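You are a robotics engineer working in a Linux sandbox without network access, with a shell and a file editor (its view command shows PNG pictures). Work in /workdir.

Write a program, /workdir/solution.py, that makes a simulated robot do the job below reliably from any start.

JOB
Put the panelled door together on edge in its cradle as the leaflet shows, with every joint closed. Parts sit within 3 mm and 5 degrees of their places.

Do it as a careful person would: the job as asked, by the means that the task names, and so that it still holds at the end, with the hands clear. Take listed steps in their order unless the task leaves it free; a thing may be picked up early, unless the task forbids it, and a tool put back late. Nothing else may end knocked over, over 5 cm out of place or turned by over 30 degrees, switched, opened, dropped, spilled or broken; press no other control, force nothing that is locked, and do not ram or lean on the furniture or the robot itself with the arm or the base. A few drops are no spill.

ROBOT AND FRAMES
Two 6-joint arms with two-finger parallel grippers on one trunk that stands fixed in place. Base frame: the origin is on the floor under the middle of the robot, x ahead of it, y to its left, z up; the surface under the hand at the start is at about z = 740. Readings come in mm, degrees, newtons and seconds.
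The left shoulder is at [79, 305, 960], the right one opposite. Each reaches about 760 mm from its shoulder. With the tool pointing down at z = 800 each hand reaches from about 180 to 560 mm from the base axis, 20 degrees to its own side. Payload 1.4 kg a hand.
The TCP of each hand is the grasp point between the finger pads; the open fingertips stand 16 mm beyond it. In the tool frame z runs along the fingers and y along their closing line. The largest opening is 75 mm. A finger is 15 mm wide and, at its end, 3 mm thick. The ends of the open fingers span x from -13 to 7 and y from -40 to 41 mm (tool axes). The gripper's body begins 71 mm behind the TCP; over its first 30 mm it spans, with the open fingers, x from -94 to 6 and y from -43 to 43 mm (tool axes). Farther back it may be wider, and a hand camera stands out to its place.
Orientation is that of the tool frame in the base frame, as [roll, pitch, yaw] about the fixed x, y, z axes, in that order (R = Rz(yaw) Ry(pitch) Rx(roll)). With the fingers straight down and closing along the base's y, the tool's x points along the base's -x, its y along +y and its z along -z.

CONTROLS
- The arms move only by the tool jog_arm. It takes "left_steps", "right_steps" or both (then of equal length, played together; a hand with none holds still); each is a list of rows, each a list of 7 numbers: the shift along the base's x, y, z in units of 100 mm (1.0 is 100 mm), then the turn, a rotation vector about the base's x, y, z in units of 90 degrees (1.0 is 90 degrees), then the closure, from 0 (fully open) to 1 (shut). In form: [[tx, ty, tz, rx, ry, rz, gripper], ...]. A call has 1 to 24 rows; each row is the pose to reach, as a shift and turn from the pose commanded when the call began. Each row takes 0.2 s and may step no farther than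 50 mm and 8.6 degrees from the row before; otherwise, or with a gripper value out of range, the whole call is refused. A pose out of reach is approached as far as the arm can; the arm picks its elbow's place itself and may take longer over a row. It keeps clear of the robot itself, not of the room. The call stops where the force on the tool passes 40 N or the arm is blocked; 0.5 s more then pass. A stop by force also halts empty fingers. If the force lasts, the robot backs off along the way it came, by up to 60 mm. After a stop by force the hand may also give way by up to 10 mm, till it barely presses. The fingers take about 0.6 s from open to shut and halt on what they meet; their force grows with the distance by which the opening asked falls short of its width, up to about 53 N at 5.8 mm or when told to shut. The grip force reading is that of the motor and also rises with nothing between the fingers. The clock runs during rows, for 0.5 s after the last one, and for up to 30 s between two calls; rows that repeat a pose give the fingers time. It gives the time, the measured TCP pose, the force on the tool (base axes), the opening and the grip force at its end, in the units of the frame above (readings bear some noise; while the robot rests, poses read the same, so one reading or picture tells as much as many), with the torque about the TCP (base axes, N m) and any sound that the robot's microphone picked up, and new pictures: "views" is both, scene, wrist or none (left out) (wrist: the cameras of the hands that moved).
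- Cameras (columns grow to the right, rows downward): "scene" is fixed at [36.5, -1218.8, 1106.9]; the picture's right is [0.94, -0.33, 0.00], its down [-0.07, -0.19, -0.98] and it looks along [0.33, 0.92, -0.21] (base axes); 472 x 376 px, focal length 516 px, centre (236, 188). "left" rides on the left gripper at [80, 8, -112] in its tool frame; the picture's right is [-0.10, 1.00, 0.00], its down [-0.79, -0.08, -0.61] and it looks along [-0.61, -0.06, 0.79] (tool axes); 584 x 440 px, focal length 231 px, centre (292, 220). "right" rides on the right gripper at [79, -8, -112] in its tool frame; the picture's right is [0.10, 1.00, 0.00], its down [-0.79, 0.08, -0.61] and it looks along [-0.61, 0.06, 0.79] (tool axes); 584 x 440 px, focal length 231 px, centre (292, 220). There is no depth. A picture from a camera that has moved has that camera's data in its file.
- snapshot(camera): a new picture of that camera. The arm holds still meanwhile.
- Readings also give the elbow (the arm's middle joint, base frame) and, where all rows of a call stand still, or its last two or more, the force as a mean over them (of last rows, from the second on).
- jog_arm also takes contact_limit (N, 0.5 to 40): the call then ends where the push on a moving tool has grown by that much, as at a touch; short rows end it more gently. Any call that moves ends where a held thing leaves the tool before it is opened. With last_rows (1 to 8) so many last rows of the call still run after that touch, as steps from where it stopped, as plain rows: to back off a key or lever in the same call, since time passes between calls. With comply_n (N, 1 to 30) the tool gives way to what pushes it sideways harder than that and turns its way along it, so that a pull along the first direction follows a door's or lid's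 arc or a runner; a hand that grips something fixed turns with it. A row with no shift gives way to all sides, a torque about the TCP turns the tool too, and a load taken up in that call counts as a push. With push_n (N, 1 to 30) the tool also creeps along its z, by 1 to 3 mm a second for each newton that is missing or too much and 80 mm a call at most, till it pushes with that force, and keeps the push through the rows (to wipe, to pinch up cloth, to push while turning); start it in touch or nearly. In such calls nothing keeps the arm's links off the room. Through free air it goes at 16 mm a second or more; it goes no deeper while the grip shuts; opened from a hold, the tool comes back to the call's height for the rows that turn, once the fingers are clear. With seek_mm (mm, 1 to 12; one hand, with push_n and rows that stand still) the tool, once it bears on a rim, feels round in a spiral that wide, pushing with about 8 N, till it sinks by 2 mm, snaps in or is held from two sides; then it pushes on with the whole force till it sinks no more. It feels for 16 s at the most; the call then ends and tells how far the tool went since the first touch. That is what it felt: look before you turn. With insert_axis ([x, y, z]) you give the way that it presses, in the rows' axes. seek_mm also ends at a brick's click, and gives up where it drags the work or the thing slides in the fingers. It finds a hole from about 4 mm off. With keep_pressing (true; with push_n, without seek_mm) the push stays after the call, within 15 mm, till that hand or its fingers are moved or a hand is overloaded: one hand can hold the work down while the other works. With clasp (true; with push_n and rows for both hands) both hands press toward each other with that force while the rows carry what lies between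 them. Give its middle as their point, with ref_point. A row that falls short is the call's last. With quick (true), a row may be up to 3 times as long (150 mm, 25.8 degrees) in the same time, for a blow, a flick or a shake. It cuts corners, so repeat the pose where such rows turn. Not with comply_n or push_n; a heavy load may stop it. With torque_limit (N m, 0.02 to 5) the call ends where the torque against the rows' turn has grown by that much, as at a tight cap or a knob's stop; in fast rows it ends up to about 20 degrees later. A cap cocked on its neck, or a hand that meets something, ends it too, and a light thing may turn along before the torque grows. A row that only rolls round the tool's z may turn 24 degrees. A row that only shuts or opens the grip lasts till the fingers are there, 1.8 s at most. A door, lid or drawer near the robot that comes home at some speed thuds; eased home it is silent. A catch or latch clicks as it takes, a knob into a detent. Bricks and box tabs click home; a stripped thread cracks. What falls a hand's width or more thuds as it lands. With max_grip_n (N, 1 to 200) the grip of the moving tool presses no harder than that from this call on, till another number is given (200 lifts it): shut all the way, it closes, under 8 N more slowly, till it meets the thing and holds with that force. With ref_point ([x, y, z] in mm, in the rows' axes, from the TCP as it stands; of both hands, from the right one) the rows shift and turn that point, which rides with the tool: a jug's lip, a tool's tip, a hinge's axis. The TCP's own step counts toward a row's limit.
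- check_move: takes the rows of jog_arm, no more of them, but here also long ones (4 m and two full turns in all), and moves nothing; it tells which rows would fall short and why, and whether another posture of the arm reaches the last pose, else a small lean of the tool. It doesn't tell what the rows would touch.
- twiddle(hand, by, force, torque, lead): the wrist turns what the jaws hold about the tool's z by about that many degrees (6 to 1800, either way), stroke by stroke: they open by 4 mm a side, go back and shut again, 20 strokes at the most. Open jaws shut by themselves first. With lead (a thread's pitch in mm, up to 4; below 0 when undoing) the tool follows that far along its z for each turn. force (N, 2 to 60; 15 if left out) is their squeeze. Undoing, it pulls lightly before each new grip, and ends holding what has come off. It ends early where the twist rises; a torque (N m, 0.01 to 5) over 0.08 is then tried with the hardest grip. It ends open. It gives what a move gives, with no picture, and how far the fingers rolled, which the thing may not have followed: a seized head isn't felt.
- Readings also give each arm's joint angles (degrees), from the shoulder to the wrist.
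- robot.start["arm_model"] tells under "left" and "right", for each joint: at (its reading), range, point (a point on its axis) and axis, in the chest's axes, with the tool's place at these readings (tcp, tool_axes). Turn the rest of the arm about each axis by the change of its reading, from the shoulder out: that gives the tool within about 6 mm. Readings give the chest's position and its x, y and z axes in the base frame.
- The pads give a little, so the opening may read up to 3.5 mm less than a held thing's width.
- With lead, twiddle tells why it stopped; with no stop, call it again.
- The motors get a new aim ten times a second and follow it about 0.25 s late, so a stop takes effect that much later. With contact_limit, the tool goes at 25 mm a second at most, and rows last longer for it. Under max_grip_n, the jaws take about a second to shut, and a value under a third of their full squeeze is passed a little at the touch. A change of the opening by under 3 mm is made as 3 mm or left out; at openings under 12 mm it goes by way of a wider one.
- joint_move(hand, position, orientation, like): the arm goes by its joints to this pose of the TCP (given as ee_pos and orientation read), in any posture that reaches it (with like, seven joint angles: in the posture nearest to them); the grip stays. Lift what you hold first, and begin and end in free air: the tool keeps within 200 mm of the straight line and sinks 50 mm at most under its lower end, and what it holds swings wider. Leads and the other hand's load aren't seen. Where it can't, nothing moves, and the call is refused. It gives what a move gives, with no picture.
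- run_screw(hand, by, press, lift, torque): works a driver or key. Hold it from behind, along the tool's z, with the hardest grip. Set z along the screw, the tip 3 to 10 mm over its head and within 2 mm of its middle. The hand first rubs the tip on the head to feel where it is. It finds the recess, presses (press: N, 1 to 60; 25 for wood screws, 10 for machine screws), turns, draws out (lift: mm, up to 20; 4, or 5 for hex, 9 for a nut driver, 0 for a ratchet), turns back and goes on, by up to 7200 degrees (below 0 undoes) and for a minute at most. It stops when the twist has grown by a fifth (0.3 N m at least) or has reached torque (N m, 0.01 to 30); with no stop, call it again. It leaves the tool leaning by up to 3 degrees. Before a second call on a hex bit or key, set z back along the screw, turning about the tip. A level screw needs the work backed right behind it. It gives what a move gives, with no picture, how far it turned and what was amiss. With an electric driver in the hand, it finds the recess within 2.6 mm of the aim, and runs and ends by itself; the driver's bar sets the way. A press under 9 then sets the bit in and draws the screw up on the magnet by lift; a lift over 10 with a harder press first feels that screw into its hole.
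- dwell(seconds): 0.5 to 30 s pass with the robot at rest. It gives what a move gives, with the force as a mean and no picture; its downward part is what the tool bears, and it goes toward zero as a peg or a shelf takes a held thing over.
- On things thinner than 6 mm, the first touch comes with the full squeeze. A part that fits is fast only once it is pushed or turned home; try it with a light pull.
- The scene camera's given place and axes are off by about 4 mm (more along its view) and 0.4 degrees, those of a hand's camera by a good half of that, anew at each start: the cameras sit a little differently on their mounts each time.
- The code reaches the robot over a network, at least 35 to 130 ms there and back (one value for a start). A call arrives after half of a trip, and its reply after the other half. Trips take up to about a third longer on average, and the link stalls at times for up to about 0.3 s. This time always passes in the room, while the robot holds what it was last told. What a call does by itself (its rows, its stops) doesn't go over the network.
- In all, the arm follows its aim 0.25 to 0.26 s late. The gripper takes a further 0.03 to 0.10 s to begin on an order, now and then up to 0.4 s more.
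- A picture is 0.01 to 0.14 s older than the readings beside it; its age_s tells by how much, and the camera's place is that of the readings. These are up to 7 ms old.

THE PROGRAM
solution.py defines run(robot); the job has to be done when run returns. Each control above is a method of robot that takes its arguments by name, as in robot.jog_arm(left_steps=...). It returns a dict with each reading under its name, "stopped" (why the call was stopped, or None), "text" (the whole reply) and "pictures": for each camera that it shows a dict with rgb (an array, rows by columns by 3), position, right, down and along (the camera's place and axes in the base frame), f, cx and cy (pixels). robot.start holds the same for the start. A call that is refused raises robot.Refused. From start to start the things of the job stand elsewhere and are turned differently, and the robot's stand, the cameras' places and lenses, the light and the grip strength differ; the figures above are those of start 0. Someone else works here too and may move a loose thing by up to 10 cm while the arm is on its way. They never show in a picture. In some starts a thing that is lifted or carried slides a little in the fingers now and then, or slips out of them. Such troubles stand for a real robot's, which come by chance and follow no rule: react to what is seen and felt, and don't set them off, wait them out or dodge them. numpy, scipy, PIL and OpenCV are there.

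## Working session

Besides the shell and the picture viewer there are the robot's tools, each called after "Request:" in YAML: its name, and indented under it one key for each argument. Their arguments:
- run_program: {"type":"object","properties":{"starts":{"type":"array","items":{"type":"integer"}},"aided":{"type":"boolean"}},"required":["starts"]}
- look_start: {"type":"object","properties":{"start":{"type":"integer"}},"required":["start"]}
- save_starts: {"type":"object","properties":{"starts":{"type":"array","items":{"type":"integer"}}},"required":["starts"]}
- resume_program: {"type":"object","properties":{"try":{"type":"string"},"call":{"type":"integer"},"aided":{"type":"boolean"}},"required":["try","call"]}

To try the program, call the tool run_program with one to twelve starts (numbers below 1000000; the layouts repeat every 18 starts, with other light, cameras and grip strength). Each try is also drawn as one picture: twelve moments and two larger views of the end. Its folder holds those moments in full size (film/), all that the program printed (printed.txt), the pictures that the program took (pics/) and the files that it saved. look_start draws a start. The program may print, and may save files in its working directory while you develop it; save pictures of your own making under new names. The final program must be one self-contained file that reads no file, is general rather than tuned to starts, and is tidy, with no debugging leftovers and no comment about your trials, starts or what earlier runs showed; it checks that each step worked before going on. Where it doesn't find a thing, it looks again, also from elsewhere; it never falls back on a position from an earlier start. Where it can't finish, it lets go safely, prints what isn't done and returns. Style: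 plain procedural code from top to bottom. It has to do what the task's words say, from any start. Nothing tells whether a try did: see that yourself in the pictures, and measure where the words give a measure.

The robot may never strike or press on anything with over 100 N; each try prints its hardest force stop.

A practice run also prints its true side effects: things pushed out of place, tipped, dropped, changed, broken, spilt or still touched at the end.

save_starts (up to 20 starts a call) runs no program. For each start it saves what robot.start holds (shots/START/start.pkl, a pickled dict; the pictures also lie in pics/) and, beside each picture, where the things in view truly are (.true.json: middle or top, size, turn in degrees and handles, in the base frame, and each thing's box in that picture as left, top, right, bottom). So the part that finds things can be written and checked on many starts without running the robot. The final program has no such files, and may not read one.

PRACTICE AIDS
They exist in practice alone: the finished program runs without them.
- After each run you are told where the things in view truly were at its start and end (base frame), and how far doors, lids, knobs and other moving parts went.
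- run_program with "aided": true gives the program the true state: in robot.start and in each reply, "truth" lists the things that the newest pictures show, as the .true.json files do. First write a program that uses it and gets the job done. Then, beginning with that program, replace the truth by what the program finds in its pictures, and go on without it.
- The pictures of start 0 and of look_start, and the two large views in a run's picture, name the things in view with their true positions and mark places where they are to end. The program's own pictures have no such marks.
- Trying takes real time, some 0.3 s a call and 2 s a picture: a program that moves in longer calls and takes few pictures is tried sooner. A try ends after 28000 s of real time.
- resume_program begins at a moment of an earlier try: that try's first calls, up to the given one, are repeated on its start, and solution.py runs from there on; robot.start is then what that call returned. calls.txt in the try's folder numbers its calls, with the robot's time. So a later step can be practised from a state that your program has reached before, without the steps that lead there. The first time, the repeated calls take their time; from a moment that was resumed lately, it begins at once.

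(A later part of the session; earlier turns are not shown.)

View /workdir/runs/059_start218/film.png

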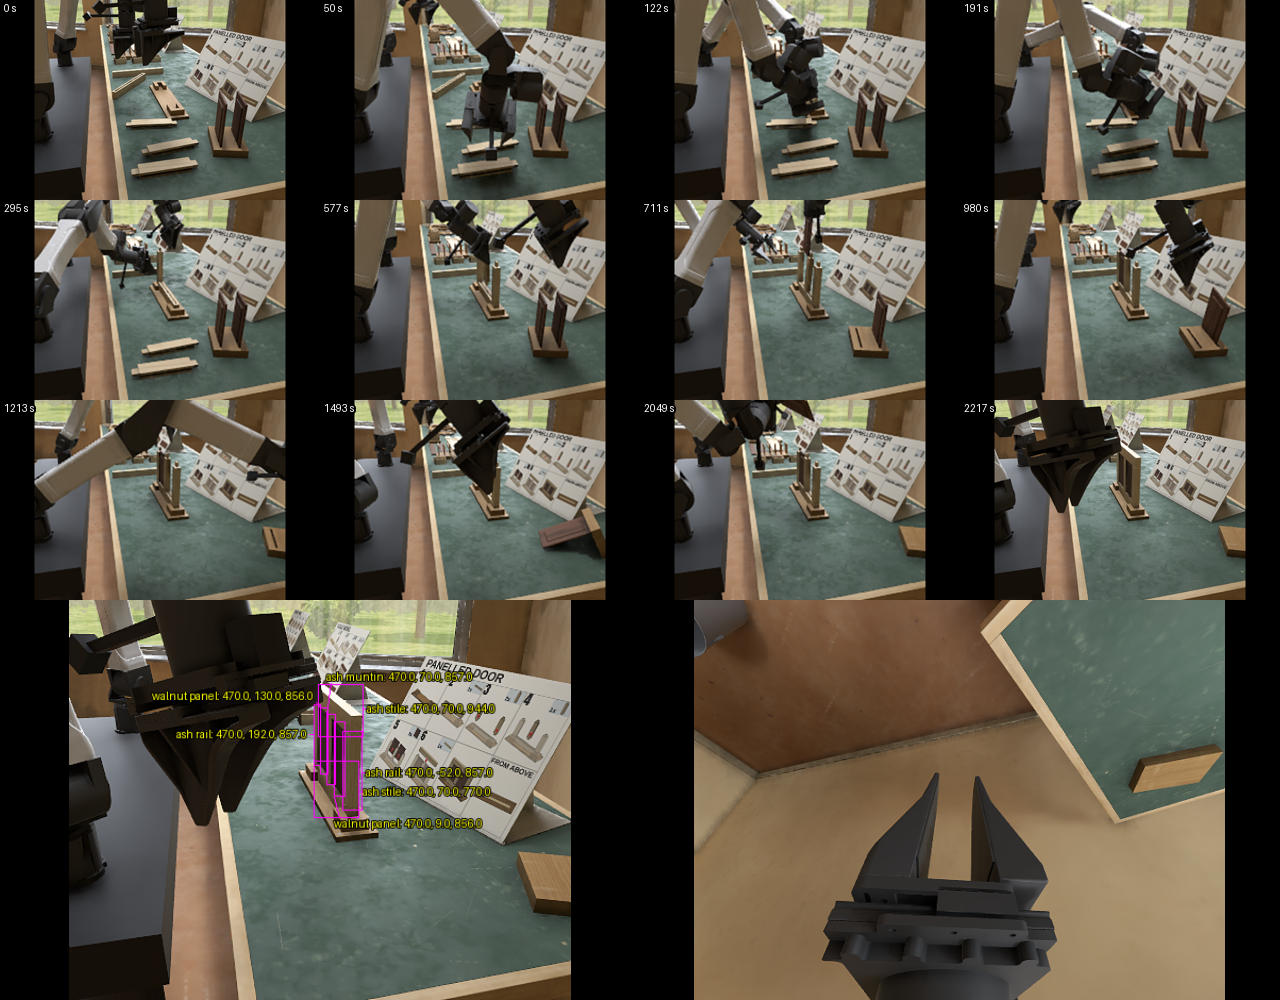

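View /workdir/runs/059_start227/film.png

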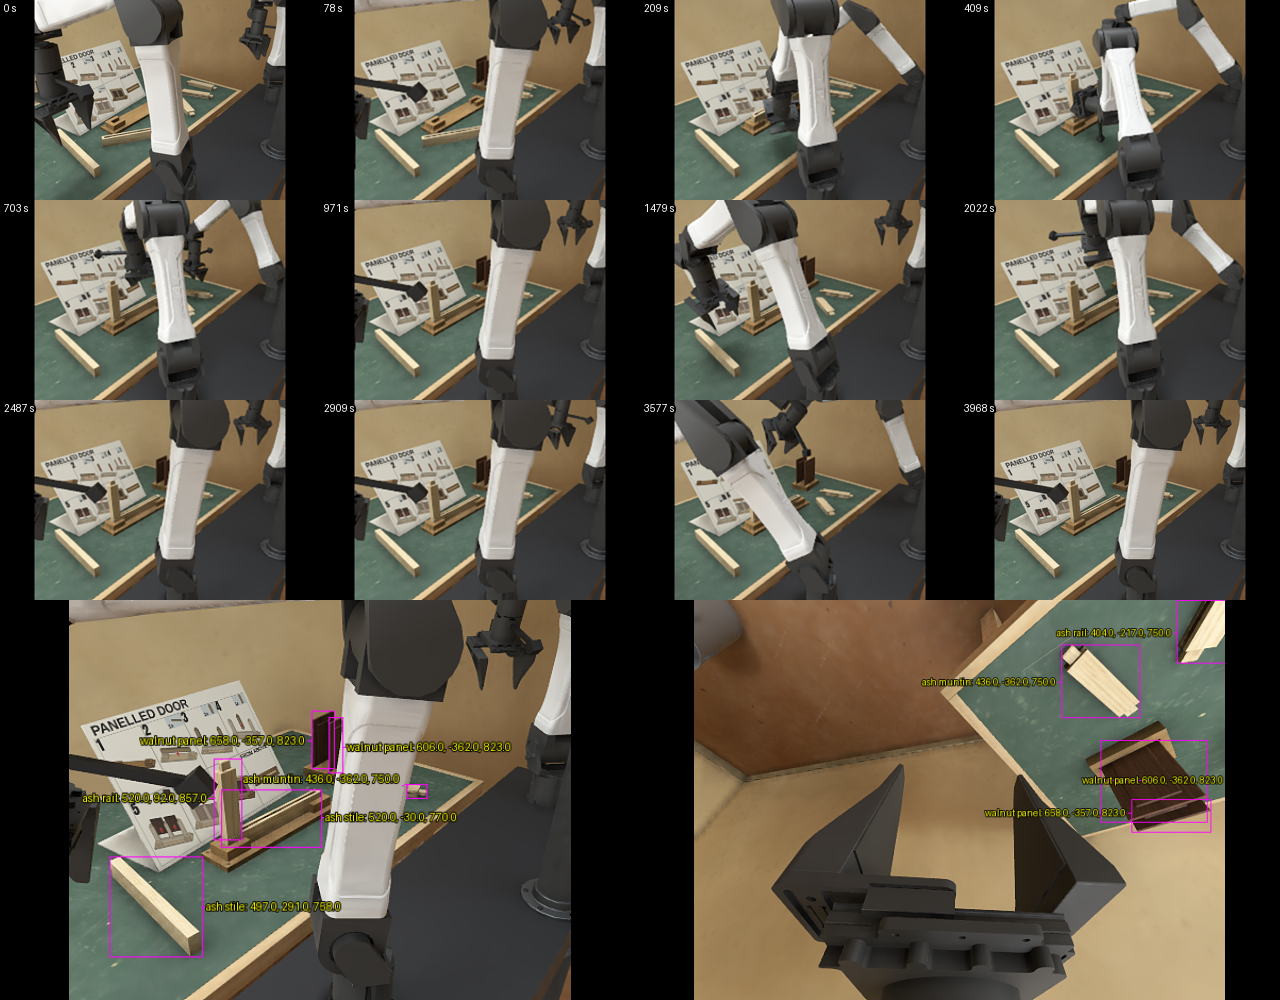

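```bash
cd /workdir && grep -n "can't find" solution.py; awk '/^def survey\(/{p=1} p{print NR": "$0; n++} n>75{exit}' solution.py; sed -n 2490,2540p solution.py
```

```text
1296:        raise Trouble("I can't find the " + " and the ".join(sorted(S.missing)))
1279: def survey(S):
1280:     """Looks over the table with both hands till all things are found, each time from elsewhere and less strictly."""
1281:     for S.lenience, shift in ((0, 0), (0.05, 70), (0.1, -30)):
1282:         park_both(S)
1283:         shift += S.surveys * 7 % 25
1284:         for hand, s in SIDE.items():
1285:             for x, y, yaw, tilt in SURVEY:
1286:                 T = tool((x + shift / 2, s * (y + shift), 1015), s * (yaw + shift / 4), tilt + abs(shift) / 8)
1287:                 with suppress(NoWay):
1288:                     travel(S, hand, solve(S, hand, T))
1289:                     look(S, hand)
1290:             park(S, hand)
1291:         follow_hints(S)
1292:         if not S.missing:
1293:             break
1294:     S.missing, S.lenience, S.surveys = S.missing - {"leaflet"}, 0, S.surveys + 1
1295:     if S.missing:
1296:         raise Trouble("I can't find the " + " and the ".join(sorted(S.missing)))
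1297: 
1298: 
1299: def find_missing(S):
1300:     """Looks for the things that are missing, first around their last places."""
1301:     for near in (0, 200, 280, 340, 0):
1302:         for name in [name for name in KINDS if name in S.things]:
1303:             if name in S.missing & S.fallen and not near:
1304:                 track_down(S, name)
1305:             if name in S.missing - S.fallen - set(PANELS) and near:
1306:                 around = np.array([(x, y, 0) for x in (-70, 70) for y in (-70, 70)])
1307:                 points = (corners(S, name)[:, None] + around).reshape(-1, 3)
1308:                 with suppress(NoWay):
1309:                     go_look(S, HANDS, np.maximum(points, (0, -np.inf, TABLE)), near, near + 120, EZ[None])
1310:         follow_hints(S)
1311:         if near > 300:
1312:             S.fallen = S.fallen | (S.missing & set(S.things) & set(SEATS) - S.in_holder)
1313:     if S.missing:
1314:         survey(S)
1315: 
1316: 
1317: def inspect(S, name):
1318:     """Looks at a lying part from the side to find its groove. Tells how much more it is like a muntin than a rail."""
1319:     model, face, over = (RAILS[0], -EY, FLIPS[1]) if name in STICKS else (name, EZ * BOTH[STILES.index(name)], FLIPS[2])
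1320:     for attempt in range(5):
1321:         find_missing(S)
1322:         side = where(S, name)[:3, :3] @ face
1323:         view = go_look(S, HANDS, corners(S, name), 150, 260, 0.7 * np.array([EZ + side, EZ - side]))
1324:         if name in view["lost"]:
1325:             continue
1326:         T, rows = thing_state(S, name)
1327:         if (camera_state(S, view)[0][:3, 3] - T[:3, 3]) @ T[:3, :3] @ face < 0:
1328:             T = T @ over
1329:         bare = SimpleNamespace(**{**vars(S), "missing": S.missing | set(STICKS if name in STICKS else [name])})
1330:         (grooved, trial), (plain, _) = (guess(bare, view, {model: T @ flip}) for flip in (pose(), over))
1331:         as_muntin = guess(bare, view, {"muntin": T})[0] if name in STICKS else 0
1332:         shade = groove_shade(trial, view, model, face)
1333:         if max(as_muntin, grooved, plain) > 0.42 - attempt / 25 and np.isfinite(shade):
1334:             sigma = np.array([1, 1, 0, 0, 0, 0.3]) + 0.5 * (name in S.fallen)
1335:             define(S, name, T @ over if shade < 0.2 else T, sigma, rows)
1336:             return as_muntin - max(grooved, plain) + min(shade, 0.2)
1337:     raise Trouble(f"I can't make out the {name}")
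1338: 
1339: 
1340: def swap(S, a, b):
1341:     """Exchanges the names of two things."""
1342:     order = np.arange(STATES)
1343:     order[THING_AT[a]], order[THING_AT[b]] = THING_AT[b], THING_AT[a]
1344:     S.x, S.P, S.things[a], S.things[b] = S.x[order], S.P[np.ix_(order, order)], S.things[b], S.things[a]
1345:     S.missing, S.fallen = ({{a: b, b: a}.get(name, name) for name in names} for names in (S.missing, S.fallen))
1346: 
1347: 
1348: def sort_sticks(S):
1349:     """Finds what is missing. Of the sticks that are newly found, tells the muntin from the rails and how these lie."""
1350:     find_missing(S)
1351:     for _ in range(4):
1352:         names, likeness = sorted(S.unsure), {}
1353:         for name in names * (names != ["muntin"]):
1354:             likeness[name] = inspect(S, name)


def lay_down(S, hand):
    """Lays what a hand holds on a free spot of the table."""
    name, rng = S.arms[hand].holds, np.random.default_rng(0)
    balls, boxes = carried_balls(S, hand), obstacles(S, hand)
    R = Rot.from_euler("ZYZ", rng.uniform((-180, 90, -180), (180, 180, 180), (3000, 3)), degrees=True).as_matrix()
    T = pose(R, rng.uniform((250, -550, 0), (650, 550, 0), (len(R), 3)))
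    T[:, 2, 3] = TABLE + 3 - (apply(T, balls[:, :3])[..., 2] - balls[:, 3]).min(1)
    T = T[np.argsort((T @ inv(grip_of(S, name)))[:, 2, 3])]
    for low in T[leeway(solve(S, hand, T)) > 8]:
        Q = solve(S, hand, shifted(low, np.array([[0], [30], [60]]) * EZ))
        if leeway(Q).min() > 5 and np.all(clearance(S, hand, Q, balls, boxes) > (1, 25, 35)):
            travel(S, hand, Q[-1])
            glide(S, hand, low)
            let_go(S, name)
            lose(S, name)
            return


def run(robot):
    """Fetches the parts in order, puts each in and checks the door. After a setback it frees the arms and goes on."""
    S, checked, setbacks = new_state(robot), [], []
    while len(checked) < len(SEATS) and len(setbacks) < 12 and S.surveys < 8 and len(S.failures) < 30:
        count = len(checked)
        name = next(name for name in (*(arm.holds for arm in S.arms.values()), *SEATS) if name and name not in checked)
        try:
            if name not in S.done:
                plan = fetch(S, name)
                while plan.then:
                    hand_over(S, name, plan)
                    plan = plan.then
                put_in(S, name, plan)
            check_door(S)
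            checked = list(S.done)
            park_both(S)
        except Trouble as trouble:
            print(f"Trying again: {trouble}.")
            back_off(S)
        setbacks += [name] * (count + 1 - len(checked))
        for hand, arm in S.arms.items():
            if arm.holds not in PANELS and setbacks.count(arm.holds) in (2, 4, 6):
                with suppress(Trouble):
                    lay_down(S, hand)
    for hand, arm in S.arms.items():
        with suppress(Trouble):
            if arm.holds:
                lay_down(S, hand)
            park(S, hand)
    left = [name for name in SEATS if name not in checked]
    print("Not seen in place: " + ", ".join(left) + "." if left else "The door is together.")
```

View /workdir/dev/s.png

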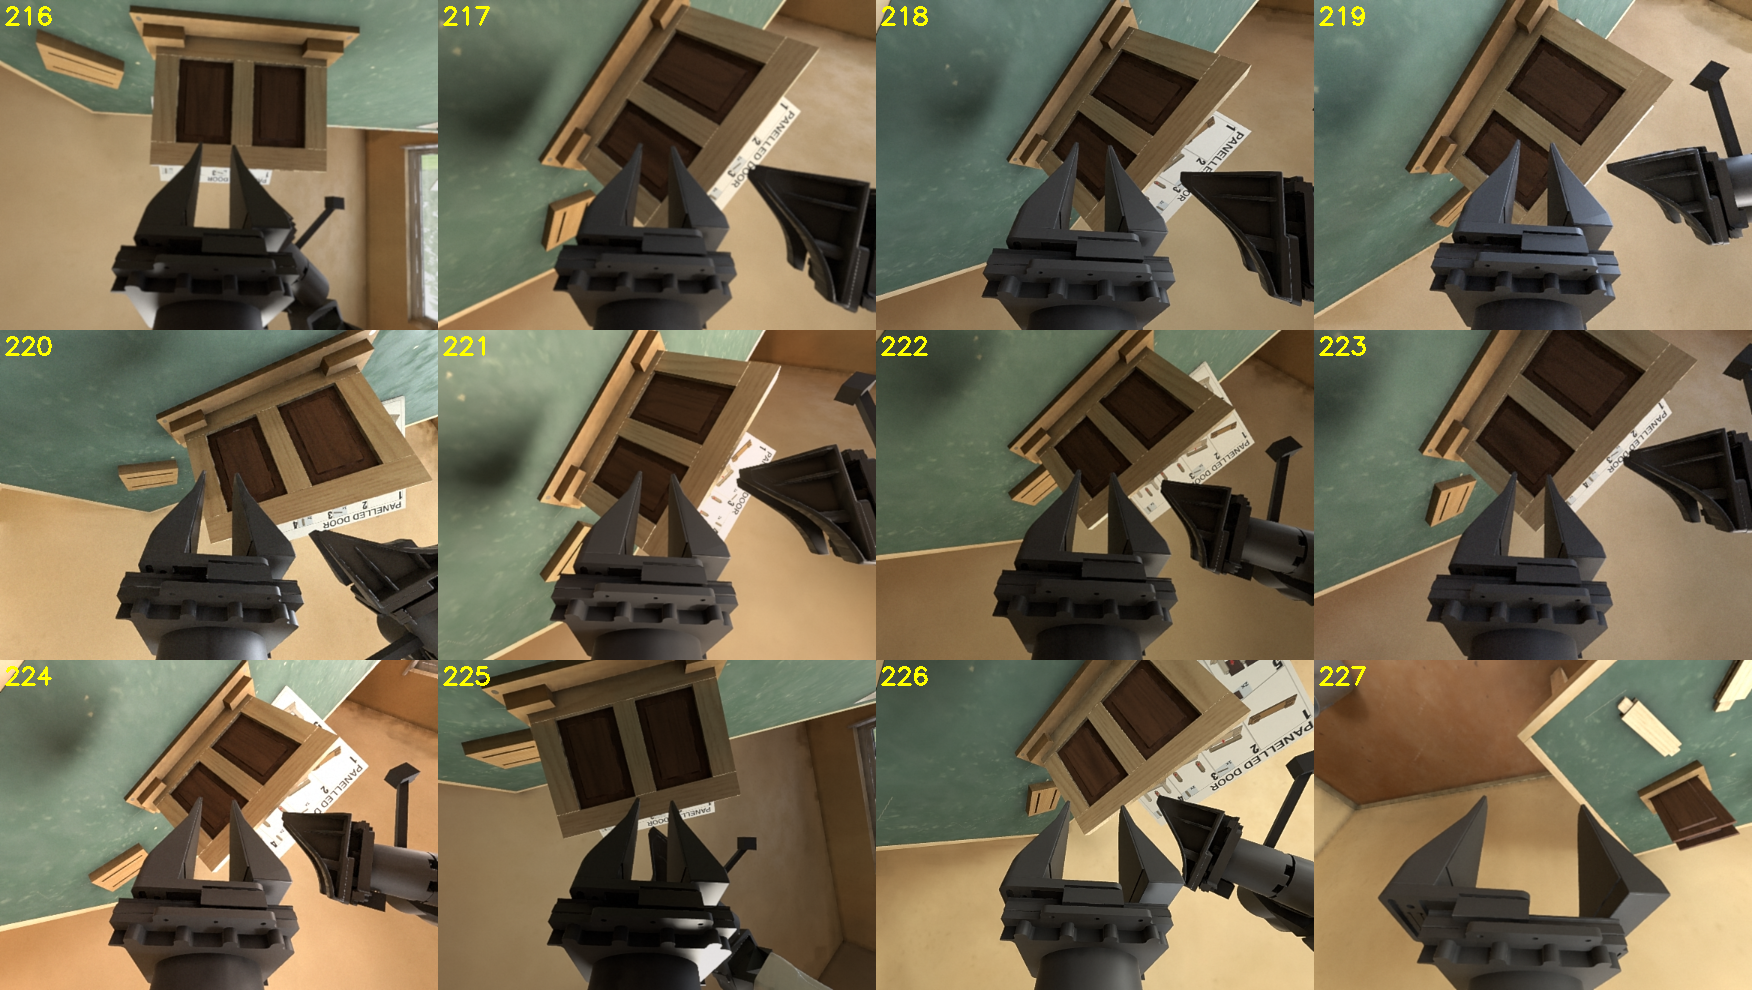

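Request:
run_program:
  starts: [228,229]

```text
start 228: the program ran to its end; ended at 3612 s after 2873 calls; force stops 0; side effects: none; picture: runs/060_start228/film.png
truly, at the start (base frame, mm): ash stile middle [417.0, 230.0, 758.0], turned 23.0 degrees; ash stile middle [485.0, 373.0, 758.0], turned 9.0 degrees; ash rail middle [343.0, -151.0, 750.0], turned -120.0 degrees; ash rail middle [452.0, -406.0, 750.0], turned -125.0 degrees; ash muntin middle [348.0, -248.0, 750.0], turned -91.0 degrees; walnut panel middle [621.0, -274.0, 823.0], turned -53.0 degrees; walnut panel middle [663.0, -243.0, 823.0], turned -53.0 degrees; model drawer middle [326.0, 645.0, 760.0], turned -87.0 degrees; model drawer middle [439.0, 645.0, 760.0], turned -90.0 degrees; panel holder middle [642.0, -259.0, 752.0], turned -53.0 degrees; striped model door middle [331.0, 775.0, 793.0], turned -90.0 degrees; striped model door middle [369.0, 775.0, 793.0], turned -90.0 degrees; model drawer middle [552.0, 646.0, 760.0], turned -93.0 degrees; narrow model backboard middle [411.0, 775.0, 793.0], turned -90.0 degrees; narrow model backboard middle [449.0, 775.0, 793.0], turned -90.0 degrees; back holder middle [430.0, 775.0, 753.0], turned -90.0 degrees
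truly, at the end (base frame, mm): ash stile middle [470.0, 20.0, 770.0], turned -90.0 degrees; ash stile middle [470.0, 20.0, 944.0], turned -90.0 degrees; ash rail middle [470.0, 142.0, 857.0], turned -90.0 degrees; ash muntin middle [470.0, 20.0, 857.0], turned -90.0 degrees; walnut panel middle [470.0, 79.0, 856.0], turned 90.0 degrees; walnut panel middle [470.0, -41.0, 856.0], turned 90.0 degrees; model drawer middle [326.0, 645.0, 760.0], turned -87.0 degrees; model drawer middle [439.0, 645.0, 760.0], turned -90.0 degrees; striped model door middle [331.0, 775.0, 793.0], turned -90.0 degrees; striped model door middle [369.0, 775.0, 793.0], turned -90.0 degrees; narrow model backboard middle [411.0, 775.0, 793.0], turned -90.0 degrees; narrow model backboard middle [449.0, 775.0, 793.0], turned -90.0 degrees; back holder middle [430.0, 775.0, 753.0], turned -90.0 degrees; wide model backboard middle [487.0, 775.0, 793.0], turned -90.0 degrees; model drawer middle [552.0, 646.0, 760.0], turned -93.0 degrees
Trying again: I can't get hold of the second rail.
Trying again: I can't get hold of the second rail.
Trying again: I can't get hold of the second rail.
Not seen in place: second rail.

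start 229: the program ran to its end; ended at 879 s after 759 calls; force stops 0; side effects: none; picture: runs/060_start229/film.png
truly, at the start (base frame, mm): ash stile middle [306.0, 219.0, 758.0], turned -165.0 degrees; ash stile middle [354.0, 339.0, 758.0], turned -3.0 degrees; ash rail middle [267.0, -245.0, 750.0], turned -100.0 degrees; ash rail middle [258.0, -443.0, 750.0], turned -78.0 degrees; ash muntin middle [274.0, -330.0, 750.0], turned -90.0 degrees; walnut panel middle [425.0, -318.0, 823.0], turned -76.0 degrees; walnut panel middle [476.0, -305.0, 823.0], turned -76.0 degrees; panel holder middle [450.0, -311.0, 752.0], turned -76.0 degrees; model drawer middle [339.0, 595.0, 760.0], turned -90.0 degrees; model drawer middle [226.0, 595.0, 760.0], turned -87.0 degrees; model drawer middle [452.0, 595.0, 760.0], turned -93.0 degrees; narrow model backboard middle [311.0, 725.0, 793.0], turned -90.0 degrees; striped model door middle [269.0, 725.0, 793.0], turned -90.0 degrees; narrow model backboard middle [349.0, 725.0, 793.0], turned -90.0 degrees; striped model door middle [231.0, 725.0, 793.0], turned -90.0 degrees; wide model backboard middle [387.0, 725.0, 793.0], turned -90.0 degrees
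truly, at the end (base frame, mm): ash stile middle [370.0, -30.0, 770.0], turned 90.0 degrees; ash stile middle [370.0, -30.0, 944.0], turned -90.0 degrees; ash rail middle [370.0, 92.0, 857.0], turned -90.0 degrees; ash rail middle [370.0, -152.0, 857.0], turned 90.0 degrees; ash muntin middle [370.0, -30.0, 857.0], turned 90.0 degrees; walnut panel middle [370.0, 30.0, 856.0], turned -90.0 degrees; walnut panel middle [370.0, -90.0, 856.0], turned 90.0 degrees; model drawer middle [339.0, 595.0, 760.0], turned -90.0 degrees; model drawer middle [452.0, 595.0, 760.0], turned -93.0 degrees; panel holder middle [450.0, -312.0, 752.0], turned -76.0 degrees
The door is together.
```

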